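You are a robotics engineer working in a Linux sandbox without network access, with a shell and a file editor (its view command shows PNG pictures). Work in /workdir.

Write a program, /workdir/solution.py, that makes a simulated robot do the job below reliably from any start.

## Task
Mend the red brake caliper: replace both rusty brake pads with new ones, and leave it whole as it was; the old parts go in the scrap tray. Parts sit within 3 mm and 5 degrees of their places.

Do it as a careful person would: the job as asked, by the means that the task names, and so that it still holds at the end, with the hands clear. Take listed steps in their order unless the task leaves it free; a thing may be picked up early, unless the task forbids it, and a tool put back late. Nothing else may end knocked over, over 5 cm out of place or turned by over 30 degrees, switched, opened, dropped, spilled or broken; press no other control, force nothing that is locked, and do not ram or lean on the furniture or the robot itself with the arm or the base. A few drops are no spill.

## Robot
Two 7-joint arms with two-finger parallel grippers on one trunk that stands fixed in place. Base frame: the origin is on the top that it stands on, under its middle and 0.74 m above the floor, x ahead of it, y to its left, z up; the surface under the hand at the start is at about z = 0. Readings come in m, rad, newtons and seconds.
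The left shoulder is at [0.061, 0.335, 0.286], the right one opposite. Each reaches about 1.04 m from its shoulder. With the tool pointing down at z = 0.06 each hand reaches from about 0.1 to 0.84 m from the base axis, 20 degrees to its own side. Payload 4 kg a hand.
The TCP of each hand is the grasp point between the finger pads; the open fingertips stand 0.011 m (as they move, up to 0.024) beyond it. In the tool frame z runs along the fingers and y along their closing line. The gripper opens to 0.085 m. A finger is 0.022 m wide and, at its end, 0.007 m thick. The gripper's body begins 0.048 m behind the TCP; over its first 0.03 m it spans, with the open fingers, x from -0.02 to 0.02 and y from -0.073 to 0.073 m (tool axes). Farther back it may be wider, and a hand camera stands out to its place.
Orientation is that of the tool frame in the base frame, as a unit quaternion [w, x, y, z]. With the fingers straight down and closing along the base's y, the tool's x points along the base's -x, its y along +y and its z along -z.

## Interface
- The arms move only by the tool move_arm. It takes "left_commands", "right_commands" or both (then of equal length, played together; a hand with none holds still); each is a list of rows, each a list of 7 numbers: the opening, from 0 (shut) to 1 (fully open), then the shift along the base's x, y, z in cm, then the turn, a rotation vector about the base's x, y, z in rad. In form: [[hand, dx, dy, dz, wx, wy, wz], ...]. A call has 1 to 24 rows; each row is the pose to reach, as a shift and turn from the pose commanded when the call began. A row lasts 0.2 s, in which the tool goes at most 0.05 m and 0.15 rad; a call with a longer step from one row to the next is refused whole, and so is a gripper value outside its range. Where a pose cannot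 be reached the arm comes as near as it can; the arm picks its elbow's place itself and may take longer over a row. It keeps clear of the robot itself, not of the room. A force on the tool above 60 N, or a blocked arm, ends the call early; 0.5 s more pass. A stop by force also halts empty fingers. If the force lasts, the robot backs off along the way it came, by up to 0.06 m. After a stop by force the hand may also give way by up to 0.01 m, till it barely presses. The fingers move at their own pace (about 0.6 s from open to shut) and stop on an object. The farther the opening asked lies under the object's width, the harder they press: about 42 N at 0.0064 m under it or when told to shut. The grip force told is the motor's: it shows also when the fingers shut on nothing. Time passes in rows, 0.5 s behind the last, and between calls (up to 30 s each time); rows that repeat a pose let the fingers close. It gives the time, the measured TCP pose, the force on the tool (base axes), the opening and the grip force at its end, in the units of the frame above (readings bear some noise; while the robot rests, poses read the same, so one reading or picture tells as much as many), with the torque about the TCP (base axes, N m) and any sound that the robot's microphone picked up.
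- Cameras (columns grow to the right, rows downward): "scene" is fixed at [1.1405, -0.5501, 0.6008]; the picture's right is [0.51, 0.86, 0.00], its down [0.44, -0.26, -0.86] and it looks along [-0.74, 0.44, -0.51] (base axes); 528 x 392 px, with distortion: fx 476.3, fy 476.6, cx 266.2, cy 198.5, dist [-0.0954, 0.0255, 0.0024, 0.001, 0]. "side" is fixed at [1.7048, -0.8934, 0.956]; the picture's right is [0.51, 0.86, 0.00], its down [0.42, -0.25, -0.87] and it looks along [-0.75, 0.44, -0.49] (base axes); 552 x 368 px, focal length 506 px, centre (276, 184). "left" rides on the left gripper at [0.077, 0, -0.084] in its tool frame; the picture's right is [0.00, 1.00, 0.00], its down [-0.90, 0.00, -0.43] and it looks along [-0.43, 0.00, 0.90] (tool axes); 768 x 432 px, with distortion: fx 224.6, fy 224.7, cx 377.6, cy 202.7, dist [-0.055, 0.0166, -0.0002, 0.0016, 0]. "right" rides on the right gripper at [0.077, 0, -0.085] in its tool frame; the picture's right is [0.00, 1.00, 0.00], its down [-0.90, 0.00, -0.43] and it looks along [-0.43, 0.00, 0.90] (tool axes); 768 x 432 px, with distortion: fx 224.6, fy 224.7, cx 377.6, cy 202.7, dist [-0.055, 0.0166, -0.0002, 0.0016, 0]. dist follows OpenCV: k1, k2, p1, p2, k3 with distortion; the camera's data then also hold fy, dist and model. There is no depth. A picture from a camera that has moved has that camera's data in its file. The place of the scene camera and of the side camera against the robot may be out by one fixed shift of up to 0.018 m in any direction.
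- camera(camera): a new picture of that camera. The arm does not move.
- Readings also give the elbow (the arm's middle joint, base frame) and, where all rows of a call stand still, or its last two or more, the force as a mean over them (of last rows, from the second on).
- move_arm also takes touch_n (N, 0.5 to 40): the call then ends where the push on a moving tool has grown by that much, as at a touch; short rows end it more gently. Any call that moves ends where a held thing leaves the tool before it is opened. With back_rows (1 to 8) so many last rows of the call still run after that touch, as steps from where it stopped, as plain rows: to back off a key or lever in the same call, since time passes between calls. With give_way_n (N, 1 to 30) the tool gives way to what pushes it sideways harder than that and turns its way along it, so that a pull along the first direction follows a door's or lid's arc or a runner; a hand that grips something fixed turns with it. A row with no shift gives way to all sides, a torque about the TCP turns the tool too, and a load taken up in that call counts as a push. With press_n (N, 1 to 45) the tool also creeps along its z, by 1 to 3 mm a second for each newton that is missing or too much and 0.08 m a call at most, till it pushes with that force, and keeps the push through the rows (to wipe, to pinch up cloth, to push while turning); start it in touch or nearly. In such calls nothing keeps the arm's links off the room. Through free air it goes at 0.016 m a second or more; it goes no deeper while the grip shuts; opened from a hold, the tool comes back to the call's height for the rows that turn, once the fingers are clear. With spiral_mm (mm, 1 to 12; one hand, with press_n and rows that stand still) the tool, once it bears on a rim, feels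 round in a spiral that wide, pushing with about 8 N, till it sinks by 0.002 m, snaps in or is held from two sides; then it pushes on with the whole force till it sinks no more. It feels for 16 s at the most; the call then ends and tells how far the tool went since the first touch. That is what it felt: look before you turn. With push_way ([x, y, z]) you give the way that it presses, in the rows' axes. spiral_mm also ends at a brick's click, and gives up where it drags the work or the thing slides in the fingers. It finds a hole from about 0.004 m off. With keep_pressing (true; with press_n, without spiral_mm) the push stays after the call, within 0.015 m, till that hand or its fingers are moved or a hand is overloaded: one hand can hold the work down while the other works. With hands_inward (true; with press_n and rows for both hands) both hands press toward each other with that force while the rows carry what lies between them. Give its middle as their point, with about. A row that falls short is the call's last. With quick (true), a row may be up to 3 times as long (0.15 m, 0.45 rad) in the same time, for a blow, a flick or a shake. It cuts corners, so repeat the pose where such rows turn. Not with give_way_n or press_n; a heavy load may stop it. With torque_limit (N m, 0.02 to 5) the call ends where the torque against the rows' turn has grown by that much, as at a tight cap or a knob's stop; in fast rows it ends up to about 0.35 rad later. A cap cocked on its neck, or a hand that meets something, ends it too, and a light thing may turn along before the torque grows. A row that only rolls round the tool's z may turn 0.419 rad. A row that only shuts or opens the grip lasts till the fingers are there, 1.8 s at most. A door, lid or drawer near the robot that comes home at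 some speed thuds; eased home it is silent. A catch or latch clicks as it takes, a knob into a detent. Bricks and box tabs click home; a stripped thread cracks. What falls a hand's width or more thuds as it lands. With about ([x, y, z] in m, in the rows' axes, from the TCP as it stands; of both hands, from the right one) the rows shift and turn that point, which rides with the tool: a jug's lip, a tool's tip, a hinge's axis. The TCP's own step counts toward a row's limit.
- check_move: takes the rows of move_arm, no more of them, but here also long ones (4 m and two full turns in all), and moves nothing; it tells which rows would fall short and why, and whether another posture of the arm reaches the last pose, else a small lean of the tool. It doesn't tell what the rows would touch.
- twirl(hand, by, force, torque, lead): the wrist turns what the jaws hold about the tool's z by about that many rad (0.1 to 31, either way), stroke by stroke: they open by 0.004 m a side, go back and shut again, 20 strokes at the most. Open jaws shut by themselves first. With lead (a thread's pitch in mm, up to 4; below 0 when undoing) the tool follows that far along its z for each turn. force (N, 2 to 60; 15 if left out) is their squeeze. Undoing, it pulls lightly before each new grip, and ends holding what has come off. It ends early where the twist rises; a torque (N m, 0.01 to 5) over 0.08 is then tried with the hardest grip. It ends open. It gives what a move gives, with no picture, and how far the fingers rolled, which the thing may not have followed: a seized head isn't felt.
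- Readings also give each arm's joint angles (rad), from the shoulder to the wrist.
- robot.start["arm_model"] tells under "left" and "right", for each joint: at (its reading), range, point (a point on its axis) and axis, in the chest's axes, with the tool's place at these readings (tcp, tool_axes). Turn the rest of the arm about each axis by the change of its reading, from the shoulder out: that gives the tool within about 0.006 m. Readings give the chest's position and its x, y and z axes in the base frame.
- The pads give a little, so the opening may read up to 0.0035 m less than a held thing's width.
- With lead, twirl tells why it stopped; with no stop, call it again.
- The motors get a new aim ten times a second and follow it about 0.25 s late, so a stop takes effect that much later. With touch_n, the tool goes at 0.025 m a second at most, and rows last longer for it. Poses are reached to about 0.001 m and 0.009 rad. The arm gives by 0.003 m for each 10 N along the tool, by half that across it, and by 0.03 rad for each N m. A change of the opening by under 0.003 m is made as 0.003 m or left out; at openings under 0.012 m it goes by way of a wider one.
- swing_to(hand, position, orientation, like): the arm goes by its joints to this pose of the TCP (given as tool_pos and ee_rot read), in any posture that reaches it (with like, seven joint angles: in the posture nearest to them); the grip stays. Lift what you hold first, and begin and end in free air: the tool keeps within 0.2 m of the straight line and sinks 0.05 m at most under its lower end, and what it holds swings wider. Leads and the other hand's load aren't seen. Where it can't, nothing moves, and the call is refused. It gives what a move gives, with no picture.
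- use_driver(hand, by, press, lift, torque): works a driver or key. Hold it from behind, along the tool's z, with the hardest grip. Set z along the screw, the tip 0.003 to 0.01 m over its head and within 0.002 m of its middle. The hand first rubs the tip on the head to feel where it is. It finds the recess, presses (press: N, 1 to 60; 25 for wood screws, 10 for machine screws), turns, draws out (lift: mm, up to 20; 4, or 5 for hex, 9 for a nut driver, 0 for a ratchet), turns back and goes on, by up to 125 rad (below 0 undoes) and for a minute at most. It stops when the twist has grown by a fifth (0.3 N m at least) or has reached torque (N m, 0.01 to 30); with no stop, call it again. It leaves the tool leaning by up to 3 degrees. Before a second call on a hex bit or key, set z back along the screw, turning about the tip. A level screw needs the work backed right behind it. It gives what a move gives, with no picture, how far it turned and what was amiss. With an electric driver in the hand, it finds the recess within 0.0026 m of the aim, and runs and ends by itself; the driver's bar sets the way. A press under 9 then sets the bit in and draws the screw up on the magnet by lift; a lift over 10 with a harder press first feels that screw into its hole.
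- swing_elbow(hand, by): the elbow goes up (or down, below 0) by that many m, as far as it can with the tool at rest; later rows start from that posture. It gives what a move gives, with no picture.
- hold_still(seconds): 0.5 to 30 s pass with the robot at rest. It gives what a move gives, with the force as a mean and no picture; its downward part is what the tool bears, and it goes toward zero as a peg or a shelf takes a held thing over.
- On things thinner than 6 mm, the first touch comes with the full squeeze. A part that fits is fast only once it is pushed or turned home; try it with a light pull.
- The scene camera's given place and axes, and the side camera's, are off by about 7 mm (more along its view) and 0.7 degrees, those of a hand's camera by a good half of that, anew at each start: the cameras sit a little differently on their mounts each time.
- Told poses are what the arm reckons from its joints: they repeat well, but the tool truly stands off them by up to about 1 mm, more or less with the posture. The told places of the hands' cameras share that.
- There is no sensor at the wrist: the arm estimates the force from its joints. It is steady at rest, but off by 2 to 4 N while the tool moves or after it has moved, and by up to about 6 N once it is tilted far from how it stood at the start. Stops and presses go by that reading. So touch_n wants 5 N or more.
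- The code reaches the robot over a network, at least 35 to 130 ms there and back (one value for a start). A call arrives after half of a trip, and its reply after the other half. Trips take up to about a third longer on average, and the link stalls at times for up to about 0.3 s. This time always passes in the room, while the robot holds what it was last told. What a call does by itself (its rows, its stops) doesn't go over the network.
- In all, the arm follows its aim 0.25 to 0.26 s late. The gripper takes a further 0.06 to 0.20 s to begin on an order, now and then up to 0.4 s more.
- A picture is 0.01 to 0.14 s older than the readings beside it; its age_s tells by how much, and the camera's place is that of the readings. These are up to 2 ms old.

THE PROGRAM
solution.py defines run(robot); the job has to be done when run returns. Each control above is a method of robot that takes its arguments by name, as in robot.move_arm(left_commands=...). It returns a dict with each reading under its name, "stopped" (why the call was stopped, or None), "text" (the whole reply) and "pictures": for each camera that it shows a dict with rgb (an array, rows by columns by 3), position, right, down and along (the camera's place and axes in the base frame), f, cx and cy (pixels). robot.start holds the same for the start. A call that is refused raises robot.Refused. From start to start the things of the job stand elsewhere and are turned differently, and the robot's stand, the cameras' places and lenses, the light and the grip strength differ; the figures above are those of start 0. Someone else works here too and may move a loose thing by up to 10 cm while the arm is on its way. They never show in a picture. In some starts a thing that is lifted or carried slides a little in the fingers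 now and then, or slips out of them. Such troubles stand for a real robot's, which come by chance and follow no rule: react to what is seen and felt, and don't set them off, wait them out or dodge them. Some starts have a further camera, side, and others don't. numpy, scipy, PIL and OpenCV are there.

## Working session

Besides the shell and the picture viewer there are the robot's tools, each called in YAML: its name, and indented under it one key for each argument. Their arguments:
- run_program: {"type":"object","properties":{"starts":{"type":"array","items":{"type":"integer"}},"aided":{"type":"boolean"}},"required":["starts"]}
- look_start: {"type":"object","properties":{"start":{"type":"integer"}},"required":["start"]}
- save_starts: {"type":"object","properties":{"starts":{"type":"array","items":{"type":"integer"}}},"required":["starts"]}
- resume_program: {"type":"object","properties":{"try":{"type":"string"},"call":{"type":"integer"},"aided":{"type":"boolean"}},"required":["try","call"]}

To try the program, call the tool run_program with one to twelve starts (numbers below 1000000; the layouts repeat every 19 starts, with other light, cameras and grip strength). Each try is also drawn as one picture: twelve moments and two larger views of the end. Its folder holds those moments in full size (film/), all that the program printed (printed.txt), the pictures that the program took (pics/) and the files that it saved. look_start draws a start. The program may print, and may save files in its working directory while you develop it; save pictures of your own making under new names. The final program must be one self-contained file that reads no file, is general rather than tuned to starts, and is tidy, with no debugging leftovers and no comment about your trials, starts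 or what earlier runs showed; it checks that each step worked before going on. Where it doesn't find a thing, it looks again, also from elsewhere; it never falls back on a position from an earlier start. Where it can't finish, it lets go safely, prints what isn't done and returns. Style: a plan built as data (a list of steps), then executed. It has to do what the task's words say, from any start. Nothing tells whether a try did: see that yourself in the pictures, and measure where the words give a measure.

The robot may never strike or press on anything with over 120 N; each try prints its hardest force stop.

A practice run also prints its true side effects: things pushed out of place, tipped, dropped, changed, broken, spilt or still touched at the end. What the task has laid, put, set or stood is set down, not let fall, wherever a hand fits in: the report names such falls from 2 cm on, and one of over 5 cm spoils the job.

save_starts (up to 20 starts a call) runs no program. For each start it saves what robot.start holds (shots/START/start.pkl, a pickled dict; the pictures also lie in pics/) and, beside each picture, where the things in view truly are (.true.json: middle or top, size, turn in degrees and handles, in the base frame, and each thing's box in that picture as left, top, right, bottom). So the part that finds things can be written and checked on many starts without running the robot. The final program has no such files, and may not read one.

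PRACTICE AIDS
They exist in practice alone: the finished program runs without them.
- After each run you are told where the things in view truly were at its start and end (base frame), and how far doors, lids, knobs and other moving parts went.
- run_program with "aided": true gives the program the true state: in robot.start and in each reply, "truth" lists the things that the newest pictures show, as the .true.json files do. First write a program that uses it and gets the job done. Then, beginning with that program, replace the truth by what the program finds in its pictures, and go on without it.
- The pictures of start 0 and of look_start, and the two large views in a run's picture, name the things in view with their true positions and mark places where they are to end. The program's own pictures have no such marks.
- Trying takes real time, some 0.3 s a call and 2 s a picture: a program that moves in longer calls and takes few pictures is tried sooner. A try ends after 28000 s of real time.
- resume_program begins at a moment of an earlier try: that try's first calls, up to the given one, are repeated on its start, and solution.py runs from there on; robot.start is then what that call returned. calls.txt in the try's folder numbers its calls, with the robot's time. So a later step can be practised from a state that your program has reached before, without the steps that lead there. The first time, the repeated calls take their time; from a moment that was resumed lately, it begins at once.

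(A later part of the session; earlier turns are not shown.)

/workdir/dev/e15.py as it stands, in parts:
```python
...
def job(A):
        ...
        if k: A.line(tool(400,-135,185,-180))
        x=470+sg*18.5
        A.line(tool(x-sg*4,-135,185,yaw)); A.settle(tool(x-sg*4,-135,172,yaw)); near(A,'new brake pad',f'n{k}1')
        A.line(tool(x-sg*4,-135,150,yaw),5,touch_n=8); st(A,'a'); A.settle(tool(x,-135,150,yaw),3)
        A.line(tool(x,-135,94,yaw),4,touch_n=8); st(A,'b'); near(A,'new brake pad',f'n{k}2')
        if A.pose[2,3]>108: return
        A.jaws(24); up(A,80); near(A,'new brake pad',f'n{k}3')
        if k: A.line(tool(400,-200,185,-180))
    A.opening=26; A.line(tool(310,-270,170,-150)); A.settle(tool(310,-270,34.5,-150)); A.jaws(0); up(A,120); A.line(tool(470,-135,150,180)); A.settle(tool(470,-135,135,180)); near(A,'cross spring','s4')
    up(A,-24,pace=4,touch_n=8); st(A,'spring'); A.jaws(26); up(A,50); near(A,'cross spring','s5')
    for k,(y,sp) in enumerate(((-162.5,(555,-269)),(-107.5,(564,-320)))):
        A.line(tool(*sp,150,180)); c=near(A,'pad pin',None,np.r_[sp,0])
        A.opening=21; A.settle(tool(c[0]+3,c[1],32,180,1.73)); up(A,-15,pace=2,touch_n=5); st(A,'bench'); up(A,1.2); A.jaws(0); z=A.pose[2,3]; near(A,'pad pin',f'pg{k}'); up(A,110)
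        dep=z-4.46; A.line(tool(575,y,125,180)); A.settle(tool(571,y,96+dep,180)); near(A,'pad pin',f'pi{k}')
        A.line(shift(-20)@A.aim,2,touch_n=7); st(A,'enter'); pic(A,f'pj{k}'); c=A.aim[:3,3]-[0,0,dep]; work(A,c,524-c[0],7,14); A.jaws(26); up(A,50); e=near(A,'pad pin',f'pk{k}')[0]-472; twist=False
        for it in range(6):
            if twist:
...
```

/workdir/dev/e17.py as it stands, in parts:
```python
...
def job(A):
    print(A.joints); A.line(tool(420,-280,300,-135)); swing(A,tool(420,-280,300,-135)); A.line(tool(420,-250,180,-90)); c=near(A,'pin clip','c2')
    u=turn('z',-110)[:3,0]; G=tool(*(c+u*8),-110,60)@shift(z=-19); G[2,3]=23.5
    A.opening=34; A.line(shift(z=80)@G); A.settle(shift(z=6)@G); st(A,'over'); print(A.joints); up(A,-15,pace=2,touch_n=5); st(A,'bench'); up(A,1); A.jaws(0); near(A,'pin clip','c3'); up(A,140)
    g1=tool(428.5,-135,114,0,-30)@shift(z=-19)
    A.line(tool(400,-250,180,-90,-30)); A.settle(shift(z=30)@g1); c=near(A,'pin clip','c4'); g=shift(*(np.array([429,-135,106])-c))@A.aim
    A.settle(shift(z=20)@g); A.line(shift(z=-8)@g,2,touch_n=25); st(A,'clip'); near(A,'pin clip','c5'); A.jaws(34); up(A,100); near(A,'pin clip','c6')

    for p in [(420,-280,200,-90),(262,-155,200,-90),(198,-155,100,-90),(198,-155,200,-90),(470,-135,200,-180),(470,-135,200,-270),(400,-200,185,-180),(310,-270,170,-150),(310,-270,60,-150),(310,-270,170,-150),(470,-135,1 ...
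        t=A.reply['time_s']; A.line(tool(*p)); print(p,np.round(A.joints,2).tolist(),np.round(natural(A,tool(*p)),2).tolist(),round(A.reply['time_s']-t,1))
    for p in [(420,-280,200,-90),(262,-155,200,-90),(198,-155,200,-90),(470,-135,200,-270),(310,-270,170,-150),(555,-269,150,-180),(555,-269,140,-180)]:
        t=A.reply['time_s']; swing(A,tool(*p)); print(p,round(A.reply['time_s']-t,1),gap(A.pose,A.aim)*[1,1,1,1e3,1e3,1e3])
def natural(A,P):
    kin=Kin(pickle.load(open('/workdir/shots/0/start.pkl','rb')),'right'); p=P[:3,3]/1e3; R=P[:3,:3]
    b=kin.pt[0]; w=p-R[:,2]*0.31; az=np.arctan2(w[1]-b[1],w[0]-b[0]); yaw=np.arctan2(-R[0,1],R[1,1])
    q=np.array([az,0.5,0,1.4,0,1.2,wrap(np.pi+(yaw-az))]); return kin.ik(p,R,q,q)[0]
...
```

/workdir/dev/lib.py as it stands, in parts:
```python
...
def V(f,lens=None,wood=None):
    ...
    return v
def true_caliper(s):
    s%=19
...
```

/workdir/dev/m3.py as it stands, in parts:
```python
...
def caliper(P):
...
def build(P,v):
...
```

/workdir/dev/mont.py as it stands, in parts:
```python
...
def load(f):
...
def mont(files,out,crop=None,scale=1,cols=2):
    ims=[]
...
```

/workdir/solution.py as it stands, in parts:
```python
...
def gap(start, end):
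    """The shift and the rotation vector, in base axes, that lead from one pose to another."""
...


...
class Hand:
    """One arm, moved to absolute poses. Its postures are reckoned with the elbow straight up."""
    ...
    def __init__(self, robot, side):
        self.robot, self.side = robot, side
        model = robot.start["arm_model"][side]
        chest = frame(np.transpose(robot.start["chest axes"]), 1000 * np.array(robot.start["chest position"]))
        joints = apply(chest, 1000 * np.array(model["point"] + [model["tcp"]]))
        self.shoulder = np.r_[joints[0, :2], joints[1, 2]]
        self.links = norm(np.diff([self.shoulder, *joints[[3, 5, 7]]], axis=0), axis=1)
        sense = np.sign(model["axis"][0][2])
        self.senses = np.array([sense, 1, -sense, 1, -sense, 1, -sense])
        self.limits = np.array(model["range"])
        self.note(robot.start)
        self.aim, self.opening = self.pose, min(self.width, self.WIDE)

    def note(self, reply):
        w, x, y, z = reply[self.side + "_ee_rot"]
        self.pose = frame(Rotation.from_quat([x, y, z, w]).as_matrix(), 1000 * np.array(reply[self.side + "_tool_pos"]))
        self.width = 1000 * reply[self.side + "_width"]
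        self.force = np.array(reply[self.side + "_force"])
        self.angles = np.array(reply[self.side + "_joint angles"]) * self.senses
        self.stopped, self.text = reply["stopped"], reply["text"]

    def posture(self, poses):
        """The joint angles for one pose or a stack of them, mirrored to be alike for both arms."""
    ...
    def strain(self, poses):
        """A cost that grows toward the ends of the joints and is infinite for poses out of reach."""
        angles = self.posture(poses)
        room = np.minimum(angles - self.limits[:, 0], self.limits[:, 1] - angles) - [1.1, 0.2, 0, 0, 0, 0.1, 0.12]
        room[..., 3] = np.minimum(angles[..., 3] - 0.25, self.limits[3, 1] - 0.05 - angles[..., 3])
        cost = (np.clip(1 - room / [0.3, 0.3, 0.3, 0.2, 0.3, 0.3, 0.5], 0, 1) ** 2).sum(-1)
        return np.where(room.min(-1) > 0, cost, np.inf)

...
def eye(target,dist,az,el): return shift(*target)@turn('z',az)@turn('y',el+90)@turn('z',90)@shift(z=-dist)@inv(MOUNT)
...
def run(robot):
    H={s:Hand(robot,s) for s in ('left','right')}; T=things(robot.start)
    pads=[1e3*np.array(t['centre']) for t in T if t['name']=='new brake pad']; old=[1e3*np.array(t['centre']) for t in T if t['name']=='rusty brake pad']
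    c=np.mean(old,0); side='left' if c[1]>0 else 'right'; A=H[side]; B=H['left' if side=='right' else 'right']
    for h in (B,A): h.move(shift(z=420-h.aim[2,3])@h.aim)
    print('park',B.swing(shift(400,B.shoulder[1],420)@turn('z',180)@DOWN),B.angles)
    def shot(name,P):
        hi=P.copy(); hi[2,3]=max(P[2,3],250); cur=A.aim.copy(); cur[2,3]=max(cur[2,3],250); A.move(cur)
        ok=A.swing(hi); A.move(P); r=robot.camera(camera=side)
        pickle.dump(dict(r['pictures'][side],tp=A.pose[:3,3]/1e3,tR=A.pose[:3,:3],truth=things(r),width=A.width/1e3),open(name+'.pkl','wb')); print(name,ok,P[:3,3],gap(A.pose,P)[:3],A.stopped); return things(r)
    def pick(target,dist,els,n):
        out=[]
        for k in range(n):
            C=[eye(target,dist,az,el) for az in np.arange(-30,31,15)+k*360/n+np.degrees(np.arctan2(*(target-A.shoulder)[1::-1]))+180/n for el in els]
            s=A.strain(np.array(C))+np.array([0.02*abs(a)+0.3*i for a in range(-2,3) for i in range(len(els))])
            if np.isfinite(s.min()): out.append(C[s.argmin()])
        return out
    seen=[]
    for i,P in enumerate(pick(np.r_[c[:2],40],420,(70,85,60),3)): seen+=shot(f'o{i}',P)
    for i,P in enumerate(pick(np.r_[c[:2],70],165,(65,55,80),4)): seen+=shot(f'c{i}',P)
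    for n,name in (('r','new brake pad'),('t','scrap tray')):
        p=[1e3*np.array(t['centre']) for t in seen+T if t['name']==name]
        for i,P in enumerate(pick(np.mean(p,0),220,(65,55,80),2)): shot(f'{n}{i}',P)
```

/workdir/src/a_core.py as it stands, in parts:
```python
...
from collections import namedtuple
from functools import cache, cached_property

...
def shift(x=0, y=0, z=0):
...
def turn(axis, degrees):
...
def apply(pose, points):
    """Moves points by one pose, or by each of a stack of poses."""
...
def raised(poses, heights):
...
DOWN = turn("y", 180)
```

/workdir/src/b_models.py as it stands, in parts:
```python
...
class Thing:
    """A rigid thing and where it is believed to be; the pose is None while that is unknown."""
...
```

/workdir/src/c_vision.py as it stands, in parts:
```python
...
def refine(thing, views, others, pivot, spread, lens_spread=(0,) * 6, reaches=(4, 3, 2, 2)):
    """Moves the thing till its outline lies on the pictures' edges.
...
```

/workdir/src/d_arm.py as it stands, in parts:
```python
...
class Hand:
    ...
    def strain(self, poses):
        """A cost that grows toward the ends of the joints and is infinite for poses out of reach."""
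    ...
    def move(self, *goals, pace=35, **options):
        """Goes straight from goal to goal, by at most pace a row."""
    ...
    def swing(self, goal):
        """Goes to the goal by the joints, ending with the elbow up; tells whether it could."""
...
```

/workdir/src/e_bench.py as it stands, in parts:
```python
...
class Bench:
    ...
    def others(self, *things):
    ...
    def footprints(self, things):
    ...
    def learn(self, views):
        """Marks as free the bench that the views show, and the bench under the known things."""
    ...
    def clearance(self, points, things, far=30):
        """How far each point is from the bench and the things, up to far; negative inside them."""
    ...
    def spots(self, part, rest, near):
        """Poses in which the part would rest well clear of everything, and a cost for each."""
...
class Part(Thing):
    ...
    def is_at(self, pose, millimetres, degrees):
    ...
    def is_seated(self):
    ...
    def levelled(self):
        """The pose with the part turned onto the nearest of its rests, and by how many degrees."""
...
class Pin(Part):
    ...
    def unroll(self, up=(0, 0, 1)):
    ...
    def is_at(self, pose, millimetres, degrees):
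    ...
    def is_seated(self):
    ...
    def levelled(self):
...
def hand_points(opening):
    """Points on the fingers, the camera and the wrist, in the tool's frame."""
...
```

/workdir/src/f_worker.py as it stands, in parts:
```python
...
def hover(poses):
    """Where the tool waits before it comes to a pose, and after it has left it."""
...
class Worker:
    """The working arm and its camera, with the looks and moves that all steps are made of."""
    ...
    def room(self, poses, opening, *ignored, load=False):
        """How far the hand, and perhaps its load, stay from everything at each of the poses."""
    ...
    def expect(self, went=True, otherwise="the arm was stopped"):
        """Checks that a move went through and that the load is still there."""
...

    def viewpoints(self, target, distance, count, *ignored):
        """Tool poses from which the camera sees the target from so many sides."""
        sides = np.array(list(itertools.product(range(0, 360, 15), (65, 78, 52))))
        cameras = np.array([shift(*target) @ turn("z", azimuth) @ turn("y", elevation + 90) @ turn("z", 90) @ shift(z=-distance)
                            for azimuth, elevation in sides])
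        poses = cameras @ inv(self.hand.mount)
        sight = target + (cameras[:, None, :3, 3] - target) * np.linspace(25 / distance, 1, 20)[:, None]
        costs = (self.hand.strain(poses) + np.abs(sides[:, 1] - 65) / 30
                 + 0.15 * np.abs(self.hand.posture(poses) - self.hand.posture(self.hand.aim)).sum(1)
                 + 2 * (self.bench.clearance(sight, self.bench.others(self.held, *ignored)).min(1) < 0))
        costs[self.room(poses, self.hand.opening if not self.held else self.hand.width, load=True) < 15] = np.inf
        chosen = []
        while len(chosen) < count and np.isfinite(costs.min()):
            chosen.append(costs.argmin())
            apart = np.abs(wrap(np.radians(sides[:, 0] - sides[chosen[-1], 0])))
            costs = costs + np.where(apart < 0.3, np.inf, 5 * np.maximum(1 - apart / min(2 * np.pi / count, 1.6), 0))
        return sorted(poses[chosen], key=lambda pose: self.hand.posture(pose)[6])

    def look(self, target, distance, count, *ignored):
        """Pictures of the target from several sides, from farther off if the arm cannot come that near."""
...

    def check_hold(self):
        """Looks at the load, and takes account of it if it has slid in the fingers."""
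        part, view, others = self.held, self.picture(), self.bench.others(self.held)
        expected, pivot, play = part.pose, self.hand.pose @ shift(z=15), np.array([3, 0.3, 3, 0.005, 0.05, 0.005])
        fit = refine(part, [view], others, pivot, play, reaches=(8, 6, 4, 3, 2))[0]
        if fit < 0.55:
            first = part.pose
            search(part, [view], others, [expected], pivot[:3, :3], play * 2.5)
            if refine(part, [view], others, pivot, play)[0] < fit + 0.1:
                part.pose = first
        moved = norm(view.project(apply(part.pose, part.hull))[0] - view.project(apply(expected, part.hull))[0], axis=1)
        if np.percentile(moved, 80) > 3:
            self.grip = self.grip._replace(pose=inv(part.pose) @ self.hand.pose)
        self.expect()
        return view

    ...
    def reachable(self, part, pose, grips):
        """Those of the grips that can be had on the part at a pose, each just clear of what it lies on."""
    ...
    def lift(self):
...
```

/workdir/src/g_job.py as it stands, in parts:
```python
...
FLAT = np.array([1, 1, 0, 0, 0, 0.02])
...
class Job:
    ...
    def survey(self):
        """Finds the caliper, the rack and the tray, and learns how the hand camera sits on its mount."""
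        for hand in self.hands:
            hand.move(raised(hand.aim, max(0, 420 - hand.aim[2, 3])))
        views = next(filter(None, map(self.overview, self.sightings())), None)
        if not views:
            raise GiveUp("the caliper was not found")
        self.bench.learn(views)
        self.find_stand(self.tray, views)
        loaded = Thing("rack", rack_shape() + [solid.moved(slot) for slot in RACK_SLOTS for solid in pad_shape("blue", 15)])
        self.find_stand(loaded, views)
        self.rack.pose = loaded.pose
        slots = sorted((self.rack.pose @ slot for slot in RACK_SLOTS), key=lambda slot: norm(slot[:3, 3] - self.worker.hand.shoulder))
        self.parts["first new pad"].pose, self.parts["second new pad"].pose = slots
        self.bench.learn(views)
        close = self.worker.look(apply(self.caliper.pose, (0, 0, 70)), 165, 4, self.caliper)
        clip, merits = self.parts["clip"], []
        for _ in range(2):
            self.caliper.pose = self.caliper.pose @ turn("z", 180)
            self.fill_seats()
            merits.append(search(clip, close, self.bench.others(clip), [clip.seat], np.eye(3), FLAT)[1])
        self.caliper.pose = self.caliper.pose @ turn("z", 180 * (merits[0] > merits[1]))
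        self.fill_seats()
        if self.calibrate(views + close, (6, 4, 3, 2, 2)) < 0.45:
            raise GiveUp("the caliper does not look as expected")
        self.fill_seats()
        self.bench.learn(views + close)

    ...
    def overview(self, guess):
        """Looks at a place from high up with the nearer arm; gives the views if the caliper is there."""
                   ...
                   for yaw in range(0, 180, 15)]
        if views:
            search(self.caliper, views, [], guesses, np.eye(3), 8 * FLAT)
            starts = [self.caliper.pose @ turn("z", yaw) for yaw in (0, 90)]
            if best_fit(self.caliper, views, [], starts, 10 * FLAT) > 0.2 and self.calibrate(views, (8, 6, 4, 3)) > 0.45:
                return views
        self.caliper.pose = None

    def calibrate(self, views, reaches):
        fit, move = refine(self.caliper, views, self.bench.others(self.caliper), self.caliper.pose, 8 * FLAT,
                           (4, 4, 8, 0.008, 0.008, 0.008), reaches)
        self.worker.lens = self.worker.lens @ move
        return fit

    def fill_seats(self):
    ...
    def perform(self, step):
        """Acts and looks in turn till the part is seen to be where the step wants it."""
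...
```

```bash
cd /workdir; cat > dev/hooks.py <<'E'


# ---- dev hooks
import pickle, time, traceback, os
np.set_printoptions(precision=1, suppress=True, linewidth=200)
_LOG = open("log.txt", "w"); _S = dict(calls=0, t=0, truth=[], pics=0, job=None, depth=0)
def log(*a):
    print(f"{_S['calls']:4d} {_S['t']:6.1f} " + "  " * _S['depth'] + " ".join(f"{x:.2f}" if isinstance(x, (float, np.floating)) else str(x) for x in a), file=_LOG, flush=True)
class Spy:
    def __init__(s, robot, start): s.r, s.start, s.Refused = robot, start, robot.Refused
    def __getattr__(s, name):
        if name.startswith('__'): raise AttributeError(name)
        def call(**k):
            try: r = getattr(s.r, name)(**k)
            except s.Refused as e: log("REFUSED", name, str(e)[:200]); raise
            _S['calls'] += 1; _S['t'] = r['time_s']
            if name == 'camera':
                t = r.get('truth') or []; _S['truth'] = t['things'] if isinstance(t, dict) else t; _S['pics'] += 1
            side = 'left' if 'left_commands' in k or k.get('hand') == 'left' else 'right'
            extra = [l[:150] for l in r['text'].split('\n') if 'heard' in l or 'out of reach' in l or 'refus' in l]
            stop = r['stopped'] or ''
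            if (stop or extra) and name != 'camera':
                log("  !", name, 1000 * np.array(r[side + '_tool_pos']), np.array(r[side + '_force']), f"touch {k.get('touch_n')}" if 'asked' in stop else stop[:110], *extra)
            return r
        return call
_NAMES = {'clip': 'pin clip', 'spring': 'cross spring', 'pin': 'pad pin', 'old pad': 'rusty brake pad', 'new pad': 'new brake pad', 'scrap tray': 'scrap tray'}
def terr(p):
    name = [v for k, v in _NAMES.items() if p.name.endswith(k)]
    ts = [t for t in _S['truth'] if name and t['name'] == name[0]]
    if not ts or p.pose is None: return ''
    t = min(ts, key=lambda t: norm(1e3 * np.array(t['centre']) - p.centre))
    return f"err {p.centre - 1e3 * np.array(t['centre'])} true yaw {t['yaw']} tilt {t['tilt']}"
def show(p):
    if p.pose is None: return 'None'
    s = f"{p.centre} ypr {Rotation.from_matrix(p.pose[:3, :3]).as_euler('ZYX', True)}"
    if getattr(p, 'seat', None) is not None and norm(p.seat[:3, 3] - p.pose[:3, 3]) < 110: s += f" seat {(inv(p.seat) @ p.pose)[:3, 3]}"
    return s + ' ' + terr(p)
def trace(cls, name, after=None, before=None):
    f = getattr(cls, name)
    def g(self, *a, **k):
        if before: before(self, *a)
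        _S['depth'] += bool(before); t0 = time.process_time()
        try: r = f(self, *a, **k)
        except (Mishap, GiveUp) as e:
            if not getattr(e, 'logged', 0): log("MISHAP in", name, e); e.logged = 1
            raise
        finally: _S['depth'] -= bool(before)
        if after: after(self, r, *a)
        if time.process_time() - t0 > 8 and not before: log("slow", name, time.process_time() - t0)
        return r
    setattr(cls, name, g)
def state(job):
    w = job.worker
    return dict(poses={t.name: (t.pose, getattr(t, 'seat', None)) for t in job.bench.things}, lens=w.lens, wood=w.wood, side=w.hand.side, aim=w.hand.aim,
                opening=w.hand.opening, held=w.held and w.held.name, grip=w.grip and tuple(w.grip), calls=_S['calls'], pose=w.hand.pose, width=w.hand.width, angles=w.hand.angles,
                maps=[np.packbits(job.bench.wood), np.packbits(job.bench.free)])
def restore(job, d):
    for t in job.bench.things: t.pose, t.seat = d['poses'][t.name]
    b = job.bench; b.wood, b.free = (np.unpackbits(m).reshape(b.free.shape) > 0 for m in d['maps']); b.learn([])
    hand = [h for h in job.hands if h.side == d['side']][0]; w = job.worker = Worker(hand, b, job.mast)
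    w.lens, w.wood, hand.aim, hand.opening, w.held, w.grip = d['lens'], d['wood'], d['aim'], d['opening'], job.parts.get(d['held']), d['grip'] and Grip(*d['grip'])
    hand.pose, hand.width, hand.angles = d['pose'], d['width'], d['angles']
def _picture(self):
    p = self.robot.camera(camera=self.side)["pictures"][self.side]
    if _S['job'] and _S['job'].worker:
        os.makedirs('v', exist_ok=True)
        pickle.dump(dict({k: v for k, v in p.items() if k != 'rgb'}, state=state(_S['job']), truth=_S['truth']), open(f"v/{_S['calls']:04d}.pkl", 'wb'))
    return p
Hand.picture = _picture
_best_fit, _search = best_fit, search
def best_fit(thing, *a, **k):
    r = _best_fit(thing, *a, **k); log("  fit", thing.name, r, show(thing)); return r
def search(thing, *a, **k):
    r = _search(thing, *a, **k); log("  search", thing.name, *r, show(thing)); return r
def _step(job, step):
    log("=====", step.words, 'cpu', time.process_time(), 'pics', _S['pics']); pickle.dump(state(job), open(f"step{[s.words for s in PLAN].index(step.words)}.pkl", 'wb'))
def _choice(w, r, part, *a):
    if not r: return log("choose: none")
    tool = r[1] @ r[0].pose
    log("choose grip", r[0].pose[:3, 3], r[0].pose[:3, 2] * 10, 'w', r[0].width, 'cost', r[0].cost, 'goal', r[1][:3, 3], 'tool z', tool[:3, 2] * 10, 'q', w.hand.posture(tool))
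trace(Job, 'perform', before=_step)
trace(Job, 'calibrate', lambda j, r, *a: log("calibrate", r, show(j.caliper), gap(np.eye(4), j.worker.lens) * [1, 1, 1, 57, 57, 57]))
trace(Job, 'measure', lambda j, r, p, v: log("measure", p.name, r, show(p)))
trace(Job, 'recover', before=lambda j: log("recover"))
trace(Job, 'find', before=lambda j, p: log("find", p.name))
trace(Worker, 'choose', _choice)
trace(Worker, 'check_hold', lambda w, r: log("hold", w.held.name, show(w.held), 'grip', w.grip.pose[:3, 3], 'w', w.hand.width))
trace(Worker, 'grasp', lambda w, r, p, g: log("grasped", p.name, w.hand.pose[:3, 3], 'w', w.hand.width, 'q', w.hand.angles))
trace(Worker, 'release', before=lambda w: log("release", w.held.name, show(w.held).split(' err')[0], w.hand.force))
trace(Worker, 'twist', lambda w, r, ax, d, *a: log("twist", d, '->', r, w.hand.force))
trace(Worker, 'shove', lambda w, r, ax, d: log("shove", d, (inv(ax) @ w.hand.pose)[:3, 3], w.hand.force))
trace(Worker, 'go'); trace(Worker, 'viewpoints'); trace(Job, 'spot')
_init, _survey, _run = Job.__init__, Job.survey, run
def _new_init(self, robot): _init(self, robot); _S['job'] = self
Job.__init__ = _new_init
def run(robot):
    global PLAN
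    start = robot.start
    if 'arm_model' not in start:
        d = pickle.load(open(f"/workdir/{RESUME[0]}/step{RESUME[1]}.pkl", 'rb')); start = pickle.load(open(f"/workdir/{RESUME[0]}/start.pkl", 'rb'))
        _S['calls'] = d['calls']; Job.survey = lambda job: restore(job, d); done = PLAN[:RESUME[1]]
        _perform = Job.perform; Job.perform = lambda job, step: None if step in done and not _S.get('on') else (_S.update(on=1), _perform(job, step))
    pickle.dump({k: v for k, v in start.items()}, open('start.pkl', 'wb'))
    if UNTIL is not None: PLAN = PLAN[:UNTIL]
    try: _run(Spy(robot, start))
    except Exception: log(traceback.format_exc()); print(traceback.format_exc()[-900:])
    log("end cpu", time.process_time(), 'pics', _S['pics'])
E
cat > dev/build.sh <<'E'
#!/bin/bash
# usage: build.sh final | build.sh dev [UNTIL] [try step]
cd /workdir; cat src/*.py > solution.py
if [ "$1" != final ]; then cat dev/hooks.py >> solution.py; echo "UNTIL = ${2:-None}; RESUME = ('$3', ${4:-0})" >> solution.py; fi
[ -n "$3" ] && python3 -c "import pickle;print('call',pickle.load(open('$3/step$4.pkl','rb'))['calls'])"
python3 -m py_compile solution.py
E
chmod +x dev/build.sh; dev/build.sh dev; df -h /workdir | tail -1; du -sh runs
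```

```text
/dev/vda        252G  2.3G   79G   3% /
788M	runs
```

run_program:
  starts: [0]
  aided: true

```text
start 0: the program ran to its end; ended at 3 s after 3 calls; force stops 0; side effects: none; picture: runs/020_start0/film.png
truly, at the start (base frame, m): new brake pad middle [0.198, -0.155, 0.036], turned 0.0 degrees; new brake pad middle [0.262, -0.155, 0.036], turned 0.0 degrees; cross spring middle [0.47, -0.135, 0.095], turned 0.0 degrees; pad pin middle [0.472, -0.162, 0.096], turned -92.0 degrees; pad pin middle [0.472, -0.108, 0.096], turned -92.0 degrees; pin clip middle [0.429, -0.135, 0.106], turned 0.0 degrees; rusty brake pad middle [0.448, -0.135, 0.072], turned 0.0 degrees; rusty brake pad middle [0.492, -0.135, 0.072], turned 180.0 degrees; scrap top [0.729, -0.093, 0.004], turned -26.0 degrees; leaflet middle [0.569, 0.152, 0.133], turned -4.0 degrees; scrap tray middle [0.729, -0.093, 0.015], turned -26.0 degrees
truly, at the end (base frame, m): new brake pad middle [0.198, -0.155, 0.036], turned 0.0 degrees; new brake pad middle [0.262, -0.155, 0.036], turned 0.0 degrees; cross spring middle [0.47, -0.135, 0.095], turned 0.0 degrees; pad pin middle [0.472, -0.162, 0.096], turned -92.0 degrees; pad pin middle [0.472, -0.108, 0.096], turned -92.0 degrees; pin clip middle [0.429, -0.135, 0.106], turned 0.0 degrees; rusty brake pad middle [0.448, -0.135, 0.072], turned 0.0 degrees; rusty brake pad middle [0.492, -0.135, 0.072], turned 180.0 degrees; scrap top [0.729, -0.093, 0.004], turned -26.0 degrees; leaflet middle [0.569, 0.152, 0.133], turned -4.0 degrees
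Traceback (most recent call last):
  File "solution.py", line 1604, in run
    try: _run(Spy(robot, start))
         ~~~~^^^^^^^^^^^^^^^^^^^
  File "solution.py", line 1491, in run
    job.survey()
    ~~~~~~~~~~^^
  File "solution.py", line 1103, in survey
    views = next(filter(None, map(self.overview, self.sightings())), None)
  File "solution.py", line 1130, in sightings
    view = View(self.robot.camera(camera=name)["pictures"][name])
                ~~~~~~~~~~~~~~~~~^^^^^^^^^^^^^
  File "solution.py", line 1515, in call
    _S['calls'] += 1; _S['t'] = r['time_s']
                                ~^^^^^^^^^^
KeyError: 'time_s'
```

```bash
cd /workdir; sed -i "s/_S\['t'\] = r\['time_s'\]/_S['t'] = r.get('time_s', _S['t'])/" dev/hooks.py; dev/build.sh dev; wc -l src/*
```

```text
   71 src/a_core.py
  175 src/b_models.py
  250 src/c_vision.py
  118 src/d_arm.py
  227 src/e_bench.py
  233 src/f_worker.py
  425 src/g_job.py
 1499 total
```

run_program:
  starts: [0]
  aided: true

```text
start 0: the program ran to its end; ended at 74 s after 25 calls; force stops 0; side effects: none; picture: runs/021_start0/film.png
truly, at the start (base frame, m): new brake pad middle [0.198, -0.155, 0.036], turned 0.0 degrees; new brake pad middle [0.262, -0.155, 0.036], turned 0.0 degrees; cross spring middle [0.47, -0.135, 0.095], turned 0.0 degrees; pad pin middle [0.472, -0.162, 0.096], turned -92.0 degrees; pad pin middle [0.472, -0.108, 0.096], turned -92.0 degrees; pin clip middle [0.429, -0.135, 0.106], turned 0.0 degrees; rusty brake pad middle [0.448, -0.135, 0.072], turned 0.0 degrees; rusty brake pad middle [0.492, -0.135, 0.072], turned 180.0 degrees; scrap top [0.729, -0.093, 0.004], turned -26.0 degrees; leaflet middle [0.569, 0.152, 0.133], turned -4.0 degrees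; scrap tray middle [0.729, -0.093, 0.015], turned -26.0 degrees
truly, at the end (base frame, m): new brake pad middle [0.198, -0.155, 0.036], turned 0.0 degrees; new brake pad middle [0.262, -0.155, 0.036], turned 0.0 degrees; cross spring middle [0.47, -0.135, 0.095], turned 0.0 degrees; pad pin middle [0.472, -0.162, 0.096], turned -92.0 degrees; pad pin middle [0.472, -0.108, 0.096], turned -92.0 degrees; pin clip middle [0.429, -0.135, 0.106], turned 0.0 degrees; rusty brake pad middle [0.448, -0.135, 0.072], turned 0.0 degrees; rusty brake pad middle [0.492, -0.135, 0.072], turned 180.0 degrees; scrap top [0.729, -0.093, 0.004], turned -26.0 degrees; leaflet middle [0.569, 0.152, 0.133], turned -4.0 degrees; scrap tray middle [0.729, -0.093, 0.015], turned -26.0 degrees
Stopped, because the caliper does not look as expected. Not done: pull the clip off; draw the first pin; draw the second pin; lift the spring off; scrap the first old pad; scrap the second old pad; fit the first new pad; fit the second new pad; put the spring back; push the first pin home; push the second pin home; snap the clip on.
```

```bash
cd /workdir; cat runs/021_start0/log.txt | cut -c1-220; ls runs/021_start0/pics runs/021_start0/v
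```

```text
  14   36.0   search caliper 0.07 0.47 [ 471.2 -133.8   52.1] ypr [2.6 0.  0. ] 
  14   36.0   fit caliper 0.48 [ 469.4 -135.8   52.1] ypr [90.4  0.   0. ] 
  14   36.0 calibrate 0.59 [ 471.  -135.2   52.1] ypr [90.3  0.   0. ]  [-1.2  0.3  6.2  0.1  0.6  0.4]
  14   36.0   search scrap tray 0.47 0.87 [736.1 -91.6  15. ] ypr [-28.5   0.    0. ] err [7.1 1.4 0. ] true yaw -26.0 tilt 0
  14   36.0   fit scrap tray 0.73 [731.1 -91.8  15. ] ypr [-25.6   0.    0. ] err [2.1 1.2 0. ] true yaw -26.0 tilt 0
  14   36.0   search scrap tray 0.11 0.51 [ 226.2 -143.2   15. ] ypr [64.  0.  0.] err [-502.8  -50.2    0. ] true yaw -26.0 tilt 0
  14   36.0   fit scrap tray 0.17 [ 228.2 -141.8   15. ] ypr [62.3  0.   0. ] err [-500.8  -48.8    0. ] true yaw -26.0 tilt 0
  14   36.0   search scrap tray 0.38 0.77 [92.3 41.3 15. ] ypr [-136.1    0.     0. ] err [-636.7  134.3    0. ] true yaw -26.0 tilt 0
  14   36.0   fit scrap tray 0 [92.3 41.3 15. ] ypr [-136.1    0.     0. ] err [-636.7  134.3    0. ] true yaw -26.0 tilt 0
  14   36.0   search rack 0.27 0.67 [ 228.8 -157.3   34.5] ypr [0.6 0.  0. ] 
  14   36.0   fit rack 0.73 [ 229.1 -156.7   34.5] ypr [0.3 0.  0. ] 
  14   36.0   search rack 0.00 0.00 [100.   45.   34.5] ypr [-130.    0.    0.] 
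  14   36.0   fit rack 0 [100.   45.   34.5] ypr [-130.    0.    0.] 
  14   36.0   search rack 0.06 0.46 [ -1.3 371.1  34.5] ypr [-39.7   0.    0. ] 
  14   36.0   fit rack 0.16 [ -0.  372.4  34.5] ypr [-37.4   0.    0. ] 
  23   61.0   search clip -0.37 0.08 [470.6 -97.  106. ] ypr [-92.5   0.    0. ] seat [ 2.9 -0.2  0. ] err [41.6 38.   0. ] true yaw 0.0 tilt 0
  23   61.0   search clip -0.38 0.06 [ 470.9 -173.3  106. ] ypr [94.4  0.   0. ] seat [2.9 0.3 0. ] err [ 41.9 -38.3   0. ] true yaw 0.0 tilt 0
  23   61.0 calibrate 0.37 [ 470.6 -135.1   52.1] ypr [-90.3   0.    0. ]  [-0.7  0.6  5.6  0.1  0.5  1.2]
  25   74.1 end cpu 11.70 pics 8
runs/021_start0/pics:
000_left.json
000_left.png
000_right.json
000_right.png
000_scene.json
000_scene.png
000_side.json
000_side.png
003_scene.json
003_scene.png
011_right.json
011_right.png
015_right.json
015_right.png
019_right.json
019_right.png
023_right.json
023_right.png
026_right.json
026_right.png
028_right.json
028_right.png
031_right.json
031_right.png

runs/021_start0/v:
0008.pkl
0011.pkl
0014.pkl
0017.pkl
0019.pkl
0021.pkl
0023.pkl
```

```bash
cd /workdir; python3 - <<'E'
p='src/g_job.py'; s=open(p).read()
a=s.index('        if views:\n'); b=s.index('    def calibrate')
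s=s[:a]+'''        if views:
            search(self.caliper, views, [], guesses, np.eye(3), 8 * FLAT)
            starts = [self.caliper.pose @ turn("z", yaw) for yaw in (0, 90)]
            self.caliper.pose = max(starts, key=lambda start: refine(
                Thing("trial", self.caliper.solids, start), list(map(copy, views)), [], start, 8 * FLAT, LENS_PLAY, (8, 6, 4, 3))[0])
            if self.calibrate(views, (8, 6, 4, 3)) > 0.5:
                return views
        self.caliper.pose = None

'''+s[b:]
s=s.replace('''self.caliper.pose, 8 * FLAT,
                           (4, 4, 8, 0.008, 0.008, 0.008), reaches)''','''self.caliper.pose, 8 * FLAT, LENS_PLAY, reaches)''')
s=s.replace("TRIMS = ","LENS_PLAY = 4, 4, 8, 0.008, 0.008, 0.008\nTRIMS = ")
open(p,'w').write(s)
p='src/a_core.py'; s=open(p).read()
s=s.replace("from functools","from copy import copy\nfrom functools")
open(p,'w').write(s)
p='dev/hooks.py'; s=open(p).read()
s=s.replace("dict({k: v for k, v in p.items() if k != 'rgb'}, state","dict(p, state")
open(p,'w').write(s)
E
dev/build.sh dev
```

```text
(no output)
```

run_program:
  starts: [0]
  aided: true

```text
start 0: the program ran to its end; ended at 75 s after 25 calls; force stops 0; side effects: none; picture: runs/022_start0/film.png
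truly, at the start (base frame, m): new brake pad middle [0.198, -0.155, 0.036], turned 0.0 degrees; new brake pad middle [0.262, -0.155, 0.036], turned 0.0 degrees; cross spring middle [0.47, -0.135, 0.095], turned 0.0 degrees; pad pin middle [0.472, -0.162, 0.096], turned -92.0 degrees; pad pin middle [0.472, -0.108, 0.096], turned -92.0 degrees; pin clip middle [0.429, -0.135, 0.106], turned 0.0 degrees; rusty brake pad middle [0.448, -0.135, 0.072], turned 0.0 degrees; rusty brake pad middle [0.492, -0.135, 0.072], turned 180.0 degrees; scrap top [0.729, -0.093, 0.004], turned -26.0 degrees; leaflet middle [0.569, 0.152, 0.133], turned -4.0 degrees; scrap tray middle [0.729, -0.093, 0.015], turned -26.0 degrees
truly, at the end (base frame, m): new brake pad middle [0.198, -0.155, 0.036], turned 0.0 degrees; new brake pad middle [0.262, -0.155, 0.036], turned 0.0 degrees; cross spring middle [0.47, -0.135, 0.095], turned 0.0 degrees; pad pin middle [0.472, -0.162, 0.096], turned -92.0 degrees; pad pin middle [0.472, -0.108, 0.096], turned -92.0 degrees; pin clip middle [0.429, -0.135, 0.106], turned 0.0 degrees; rusty brake pad middle [0.448, -0.135, 0.072], turned 0.0 degrees; rusty brake pad middle [0.492, -0.135, 0.072], turned 180.0 degrees; scrap top [0.729, -0.093, 0.004], turned -26.0 degrees; leaflet middle [0.569, 0.152, 0.133], turned -4.0 degrees; scrap tray middle [0.729, -0.093, 0.015], turned -26.0 degrees
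  try: r = f(self, *a, **k)
             ~^^^^^^^^^^^^^^^
  File "solution.py", line 1004, in choose
    totals = grip.cost + costs + self.hand.strain(tools).max(1) + self.hand.strain(hover(tools[:, 0]))
                                 ~~~~~~~~~~~~~~~~^^^^^^^
  File "solution.py", line 559, in strain
    angles = self.posture(poses)
  File "solution.py", line 543, in posture
    forearm = Rotation.from_euler("ZY", np.stack([swing, lean + bend], -1)).as_matrix()
              ~~~~~~~~~~~~~~~~~~~^^^^^^^^^^^^^^^^^^^^^^^^^^^^^^^^^^^^^^^^^^
  File "scipy/spatial/transform/_rotation.pyx", line 1428, in scipy.spatial.transform._rotation.Rotation.from_euler
  File "scipy/spatial/transform/_rotation.pyx", line 541, in scipy.spatial.transform._rotation._format_angles
ValueError: Expected `angles` to be at most 2-dimensional with width equal to number of axes specified, got (2418, 1, 2) for shape
```

```bash
cd /workdir; python3 - <<'E'
p='src/d_arm.py'; s=open(p).read()
s=s.replace('''        forearm = Rotation.from_euler("ZY", np.stack([swing, lean + bend], -1)).as_matrix()
        rest = np.swapaxes(forearm, -1, -2) @ poses[..., :3, :3]
''','''        forearm = Rotation.from_euler("ZY", np.c_[swing.ravel(), (lean + bend).ravel()]).inv().as_matrix()
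        rest = forearm.reshape(*swing.shape, 3, 3) @ poses[..., :3, :3]
''')
open(p,'w').write(s)
E
cat > dev/mock.py <<'E'
exec(open('/workdir/dev/lib.py').read())
np.set_printoptions(precision=1,suppress=True,linewidth=190)
L=pickle.load(open('/workdir/dev/lenses.pkl','rb'))
def mock(s,verbose=True):
    st=pickle.load(open(f'/workdir/shots/{s}/start.pkl','rb'))
    class R: start=st; Refused=ValueError
    job=Job(R); C=true_caliper(s); job.caliper.pose=C; job.rack.pose=C@shift(-240,-20)
    vs=[V(f,L[s]) for f in sorted(glob.glob(f'/workdir/runs/019_start{s}/[oc]?.pkl'))]
    tt=[t for v in vs for t in v.truth if t['name']=='scrap tray'][0]; job.tray.pose=shift(*1e3*np.array(tt['centre'][:2]))@turn('z',tt['yaw'])
    hand=min(job.hands,key=lambda h:norm(C[:2,3]-h.shoulder[:2])); w=job.worker=Worker(hand,job.bench,job.mast)
    job.parts['first new pad'].pose,job.parts['second new pad'].pose=sorted((job.rack.pose@x for x in RACK_SLOTS),key=lambda x:norm(x[:3,3]-hand.shoulder))
    job.fill_seats(); job.bench.learn(vs); S=dict(rows=0,bad=0,w=0,worst=99)
    def play(poses,**k):
        P=np.array(poses); a=hand.posture(P); room=np.minimum(a-hand.limits[:,0],hand.limits[:,1]-a); room[:,3]=np.minimum(room[:,3],a[:,3]-0.1)
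        if room.min()<0: print('      UNREACHABLE',P[room.min(1).argmin()][:3,3],a[room.min(1).argmin()])
        m=job.bench.clearance(apply(P,hand_points(round(hand.width))),[job.mast]).min()
        if m<-1: print('      mast/hill',m,P[-1][:3,3])
        S['rows']+=len(poses); hand.aim=hand.pose=poses[-1]; hand.angles=a[-1]; hand.width=max(hand.opening,S['w']); hand.heard='snap'; return True
    hand.play=play; hand.swing=lambda g:play([g]); hand.opening=85; play([shift(400,hand.shoulder[1],380)@turn('z',180)@DOWN])
    g0=w.grasp
    def grasp(part,grip): S['w']=grip.width; g0(part,grip)
    w.grasp=grasp; w.picture=lambda:None; w.check_hold=lambda:w.expect(); job.track_tray=lambda v:True
    r0=w.release
    def release(): w.expect(); r0(); S['w']=0
    w.release=release
    def set_down(goal):
        p=w.held; hand.move(goal@w.grip.pose); w.release(); p.pose=p.levelled()[0] if 'old' not in p.name else goal@turn('y',np.degrees(np.arcsin(goal[2,2]))*-np.sign(goal[2,0]))
        p.pose=raised(p.pose,-apply(p.pose,p.corners)[:,2].min()+3*('old' in p.name))
    w.set_down=set_down
    f0=w.feel
    def feel(*g,**k):
        r=f0(*g,**k); p=w.held
        if p is not None and p.seat is not None and p.is_at(p.seat,16,5) and p.pose[2,3]<p.seat[2,3]-1: hand.move(raised(hand.aim,p.seat[2,3]-p.pose[2,3])); w.expect()
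        return r
    w.feel=feel
    def shove(ax,d): hand.move(ax@shift(-d)@inv(ax)@hand.aim)
    w.shove=shove
    def find(p):
        n=len(w.look(p.centre,170,2,p))
        if n<2: print('      views',n)
        if isinstance(p,Pin): p.unroll()
        if p.is_seated(): p.pose=p.seat
    job.find=find
    def take(part,grip):
        if not w.held: w.grasp(part,grip); w.lift()
    job.take=take; c0=w.choose
    def choose(part,*a,**k):
        t=time.time(); r=c0(part,*a,**k)
        if not r: print('   none')
        elif verbose:
            A=(w.held.pose if w.held else part.pose)@r[0].pose; B=r[1]@r[0].pose
            print('   grip',r[0].pose[:3,3],'w',r[0].width,'c %.1f'%r[0].cost,'z',A[:3,2],'goal',r[1][:3,3],'z',B[:3,2],'strain %.1f'%hand.strain(B),'%.1fs'%(time.time()-t))
        return r
    w.choose=choose; t0=time.time()
    for step in PLAN:
        if verbose: print(step.words)
        try: job.perform(step)
        except GiveUp as e: print('GIVE UP',step.words,e); break
    print('start',s,'rows',S['rows'],'cpu %.0f'%(time.time()-t0)); return job
if __name__=='__main__':
    for s in sys.argv[2:]: job=mock(int(s),sys.argv[1]=='v')
E
python3 dev/mock.py v 2 2>&1 | uniq | head -70
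```

```text
pull the clip off
   none
GIVE UP pull the clip off there is no way to move the clip
start 2 rows 446 cpu 65
```

```bash
cd /workdir; cat > /tmp/t5.py <<'E'
exec(open('/workdir/dev/mock.py').read().split("if __name__=='__main__':\n    for s")[0])
PLAN=[]
job=mock(2); w=job.worker; c=job.parts['clip']
for g in c.grips[:10]:
    T=c.pose@g.pose; P=apply(T,hand_points(g.width)); r=job.bench.clearance(P,job.bench.others(c)); P2=apply(T,hand_points(g.opening)); r2=job.bench.clearance(P2,job.bench.others(c))
    print(T[:3,2],w.hand.strain(T),w.room(hover(T),g.opening,c),r.min(),apply(inv(job.caliper.pose),P[r.argmin()]),r2.min(),apply(inv(job.caliper.pose),P2[r2.argmin()]))
print([ (g.cost,(c.pose@g.pose)[:3,2]) for g in w.reachable(c,c.pose,c.grips)])
G,K=job.bench.spots(c,c.rests[0],job.caliper.centre); print(len(G),K.min())
im=[]
for s in (2,6,1):
    B=mock(s).bench; im.append(np.dstack([B.hills*0.8,B.footprints(B.others())*200,B.wood*200]).astype(np.uint8)[440:160:-1,340:90:-1])
mont(im,'/tmp/a.png',None,1.8,3)
E
python3 /tmp/t5.py
```

```text
start 2 rows 1 cpu 0
[ 0.5  0.  -0.9] 0.07707962241191264 30.0 6.696651563099046 [-45.6  16.6 105.2] 5.217807466260275 [-44.1  23.  107.5]
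[-0.5  0.  -0.9] 0.0 30.0 5.08513231398404 [-34.1  17.  103.9] 1.4105753871094038 [-33.5  24.  104.9]
[ 0.5  0.  -0.9] 0.07707962241191019 30.0 6.133513398422771 [-45.   17.  105.6] 6.714805786547039 [-45.6 -19.2 106.6]
[-0.5  0.  -0.9] 0.69485095909753 30.0 5.08513231398404 [-34.1 -17.  103.9] 1.4105753871094038 [-33.5 -24.  104.9]
[ 0.3  0.  -0.9] 0.0 30.0 7.611117940429239 [-44.8  16.  107. ] 5.921082304409026 [-42.1 -22.5 109.2]
[-0.3  0.  -0.9] 0.0 30.0 5.833715625474987 [-32.5  17.  105.3] 2.818029430349398 [-32.1  24.  106.4]
[ 0.3  0.  -0.9] 0.0 30.0 7.533909245850943 [-46.4  17.  106.4] 6.780827452314938 [-40.1  24.  110.4]
[-0.3  0.  -0.9] 0.5938887596511437 30.0 5.833715625474987 [-32.5  17.  105.3] 2.818029430349398 [-32.1 -24.  106.4]
[ 0.7  0.  -0.7] inf 30.0 5.624739473845878 [-43.2  16.6 104.3] 3.4960083768985726 [-42.3  23.  106.9]
[-0.7  0.  -0.7] 0.27757925820558155 30.0 4.269824125444401 [-27.5  24.  109.3] -0.012764850090448476 [-36.1  24.  103.3]
[(np.float64(0.0031838341119593038), array([-0.5,  0. , -0.9])), (np.float64(0.07707962241191264), array([ 0.5,  0. , -0.9])), (np.float64(0.6), array([-0.3,  0. , -0.9])), (np.float64(0.6), array([ 0.3,  0. , -0.9])), (np.float64(1.0), array([-0.,  0., -1.])), (np.float64(1.0770796224119101), array([ 0.5,  0. , -0.9])), (np.float64(1.3899751301273384), array([ 0.,  0., -1.])), (np.float64(1.6), array([ 0.3,  0. , -0.9])), (np.float64(2.0), array([-0.,  0., -1.])), (np.float64(2.312305833981455), array([-0.5,  0. , -0.9])), (np.float64(2.389975130127339), array([ 0., -0., -1.])), (np.float64(2.727186604194361), array([-0.3,  0. , -0.9]))]
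2346 1.218962790249909
start 2 rows 1 cpu 0
start 6 rows 1 cpu 0
start 1 rows 1 cpu 0
```

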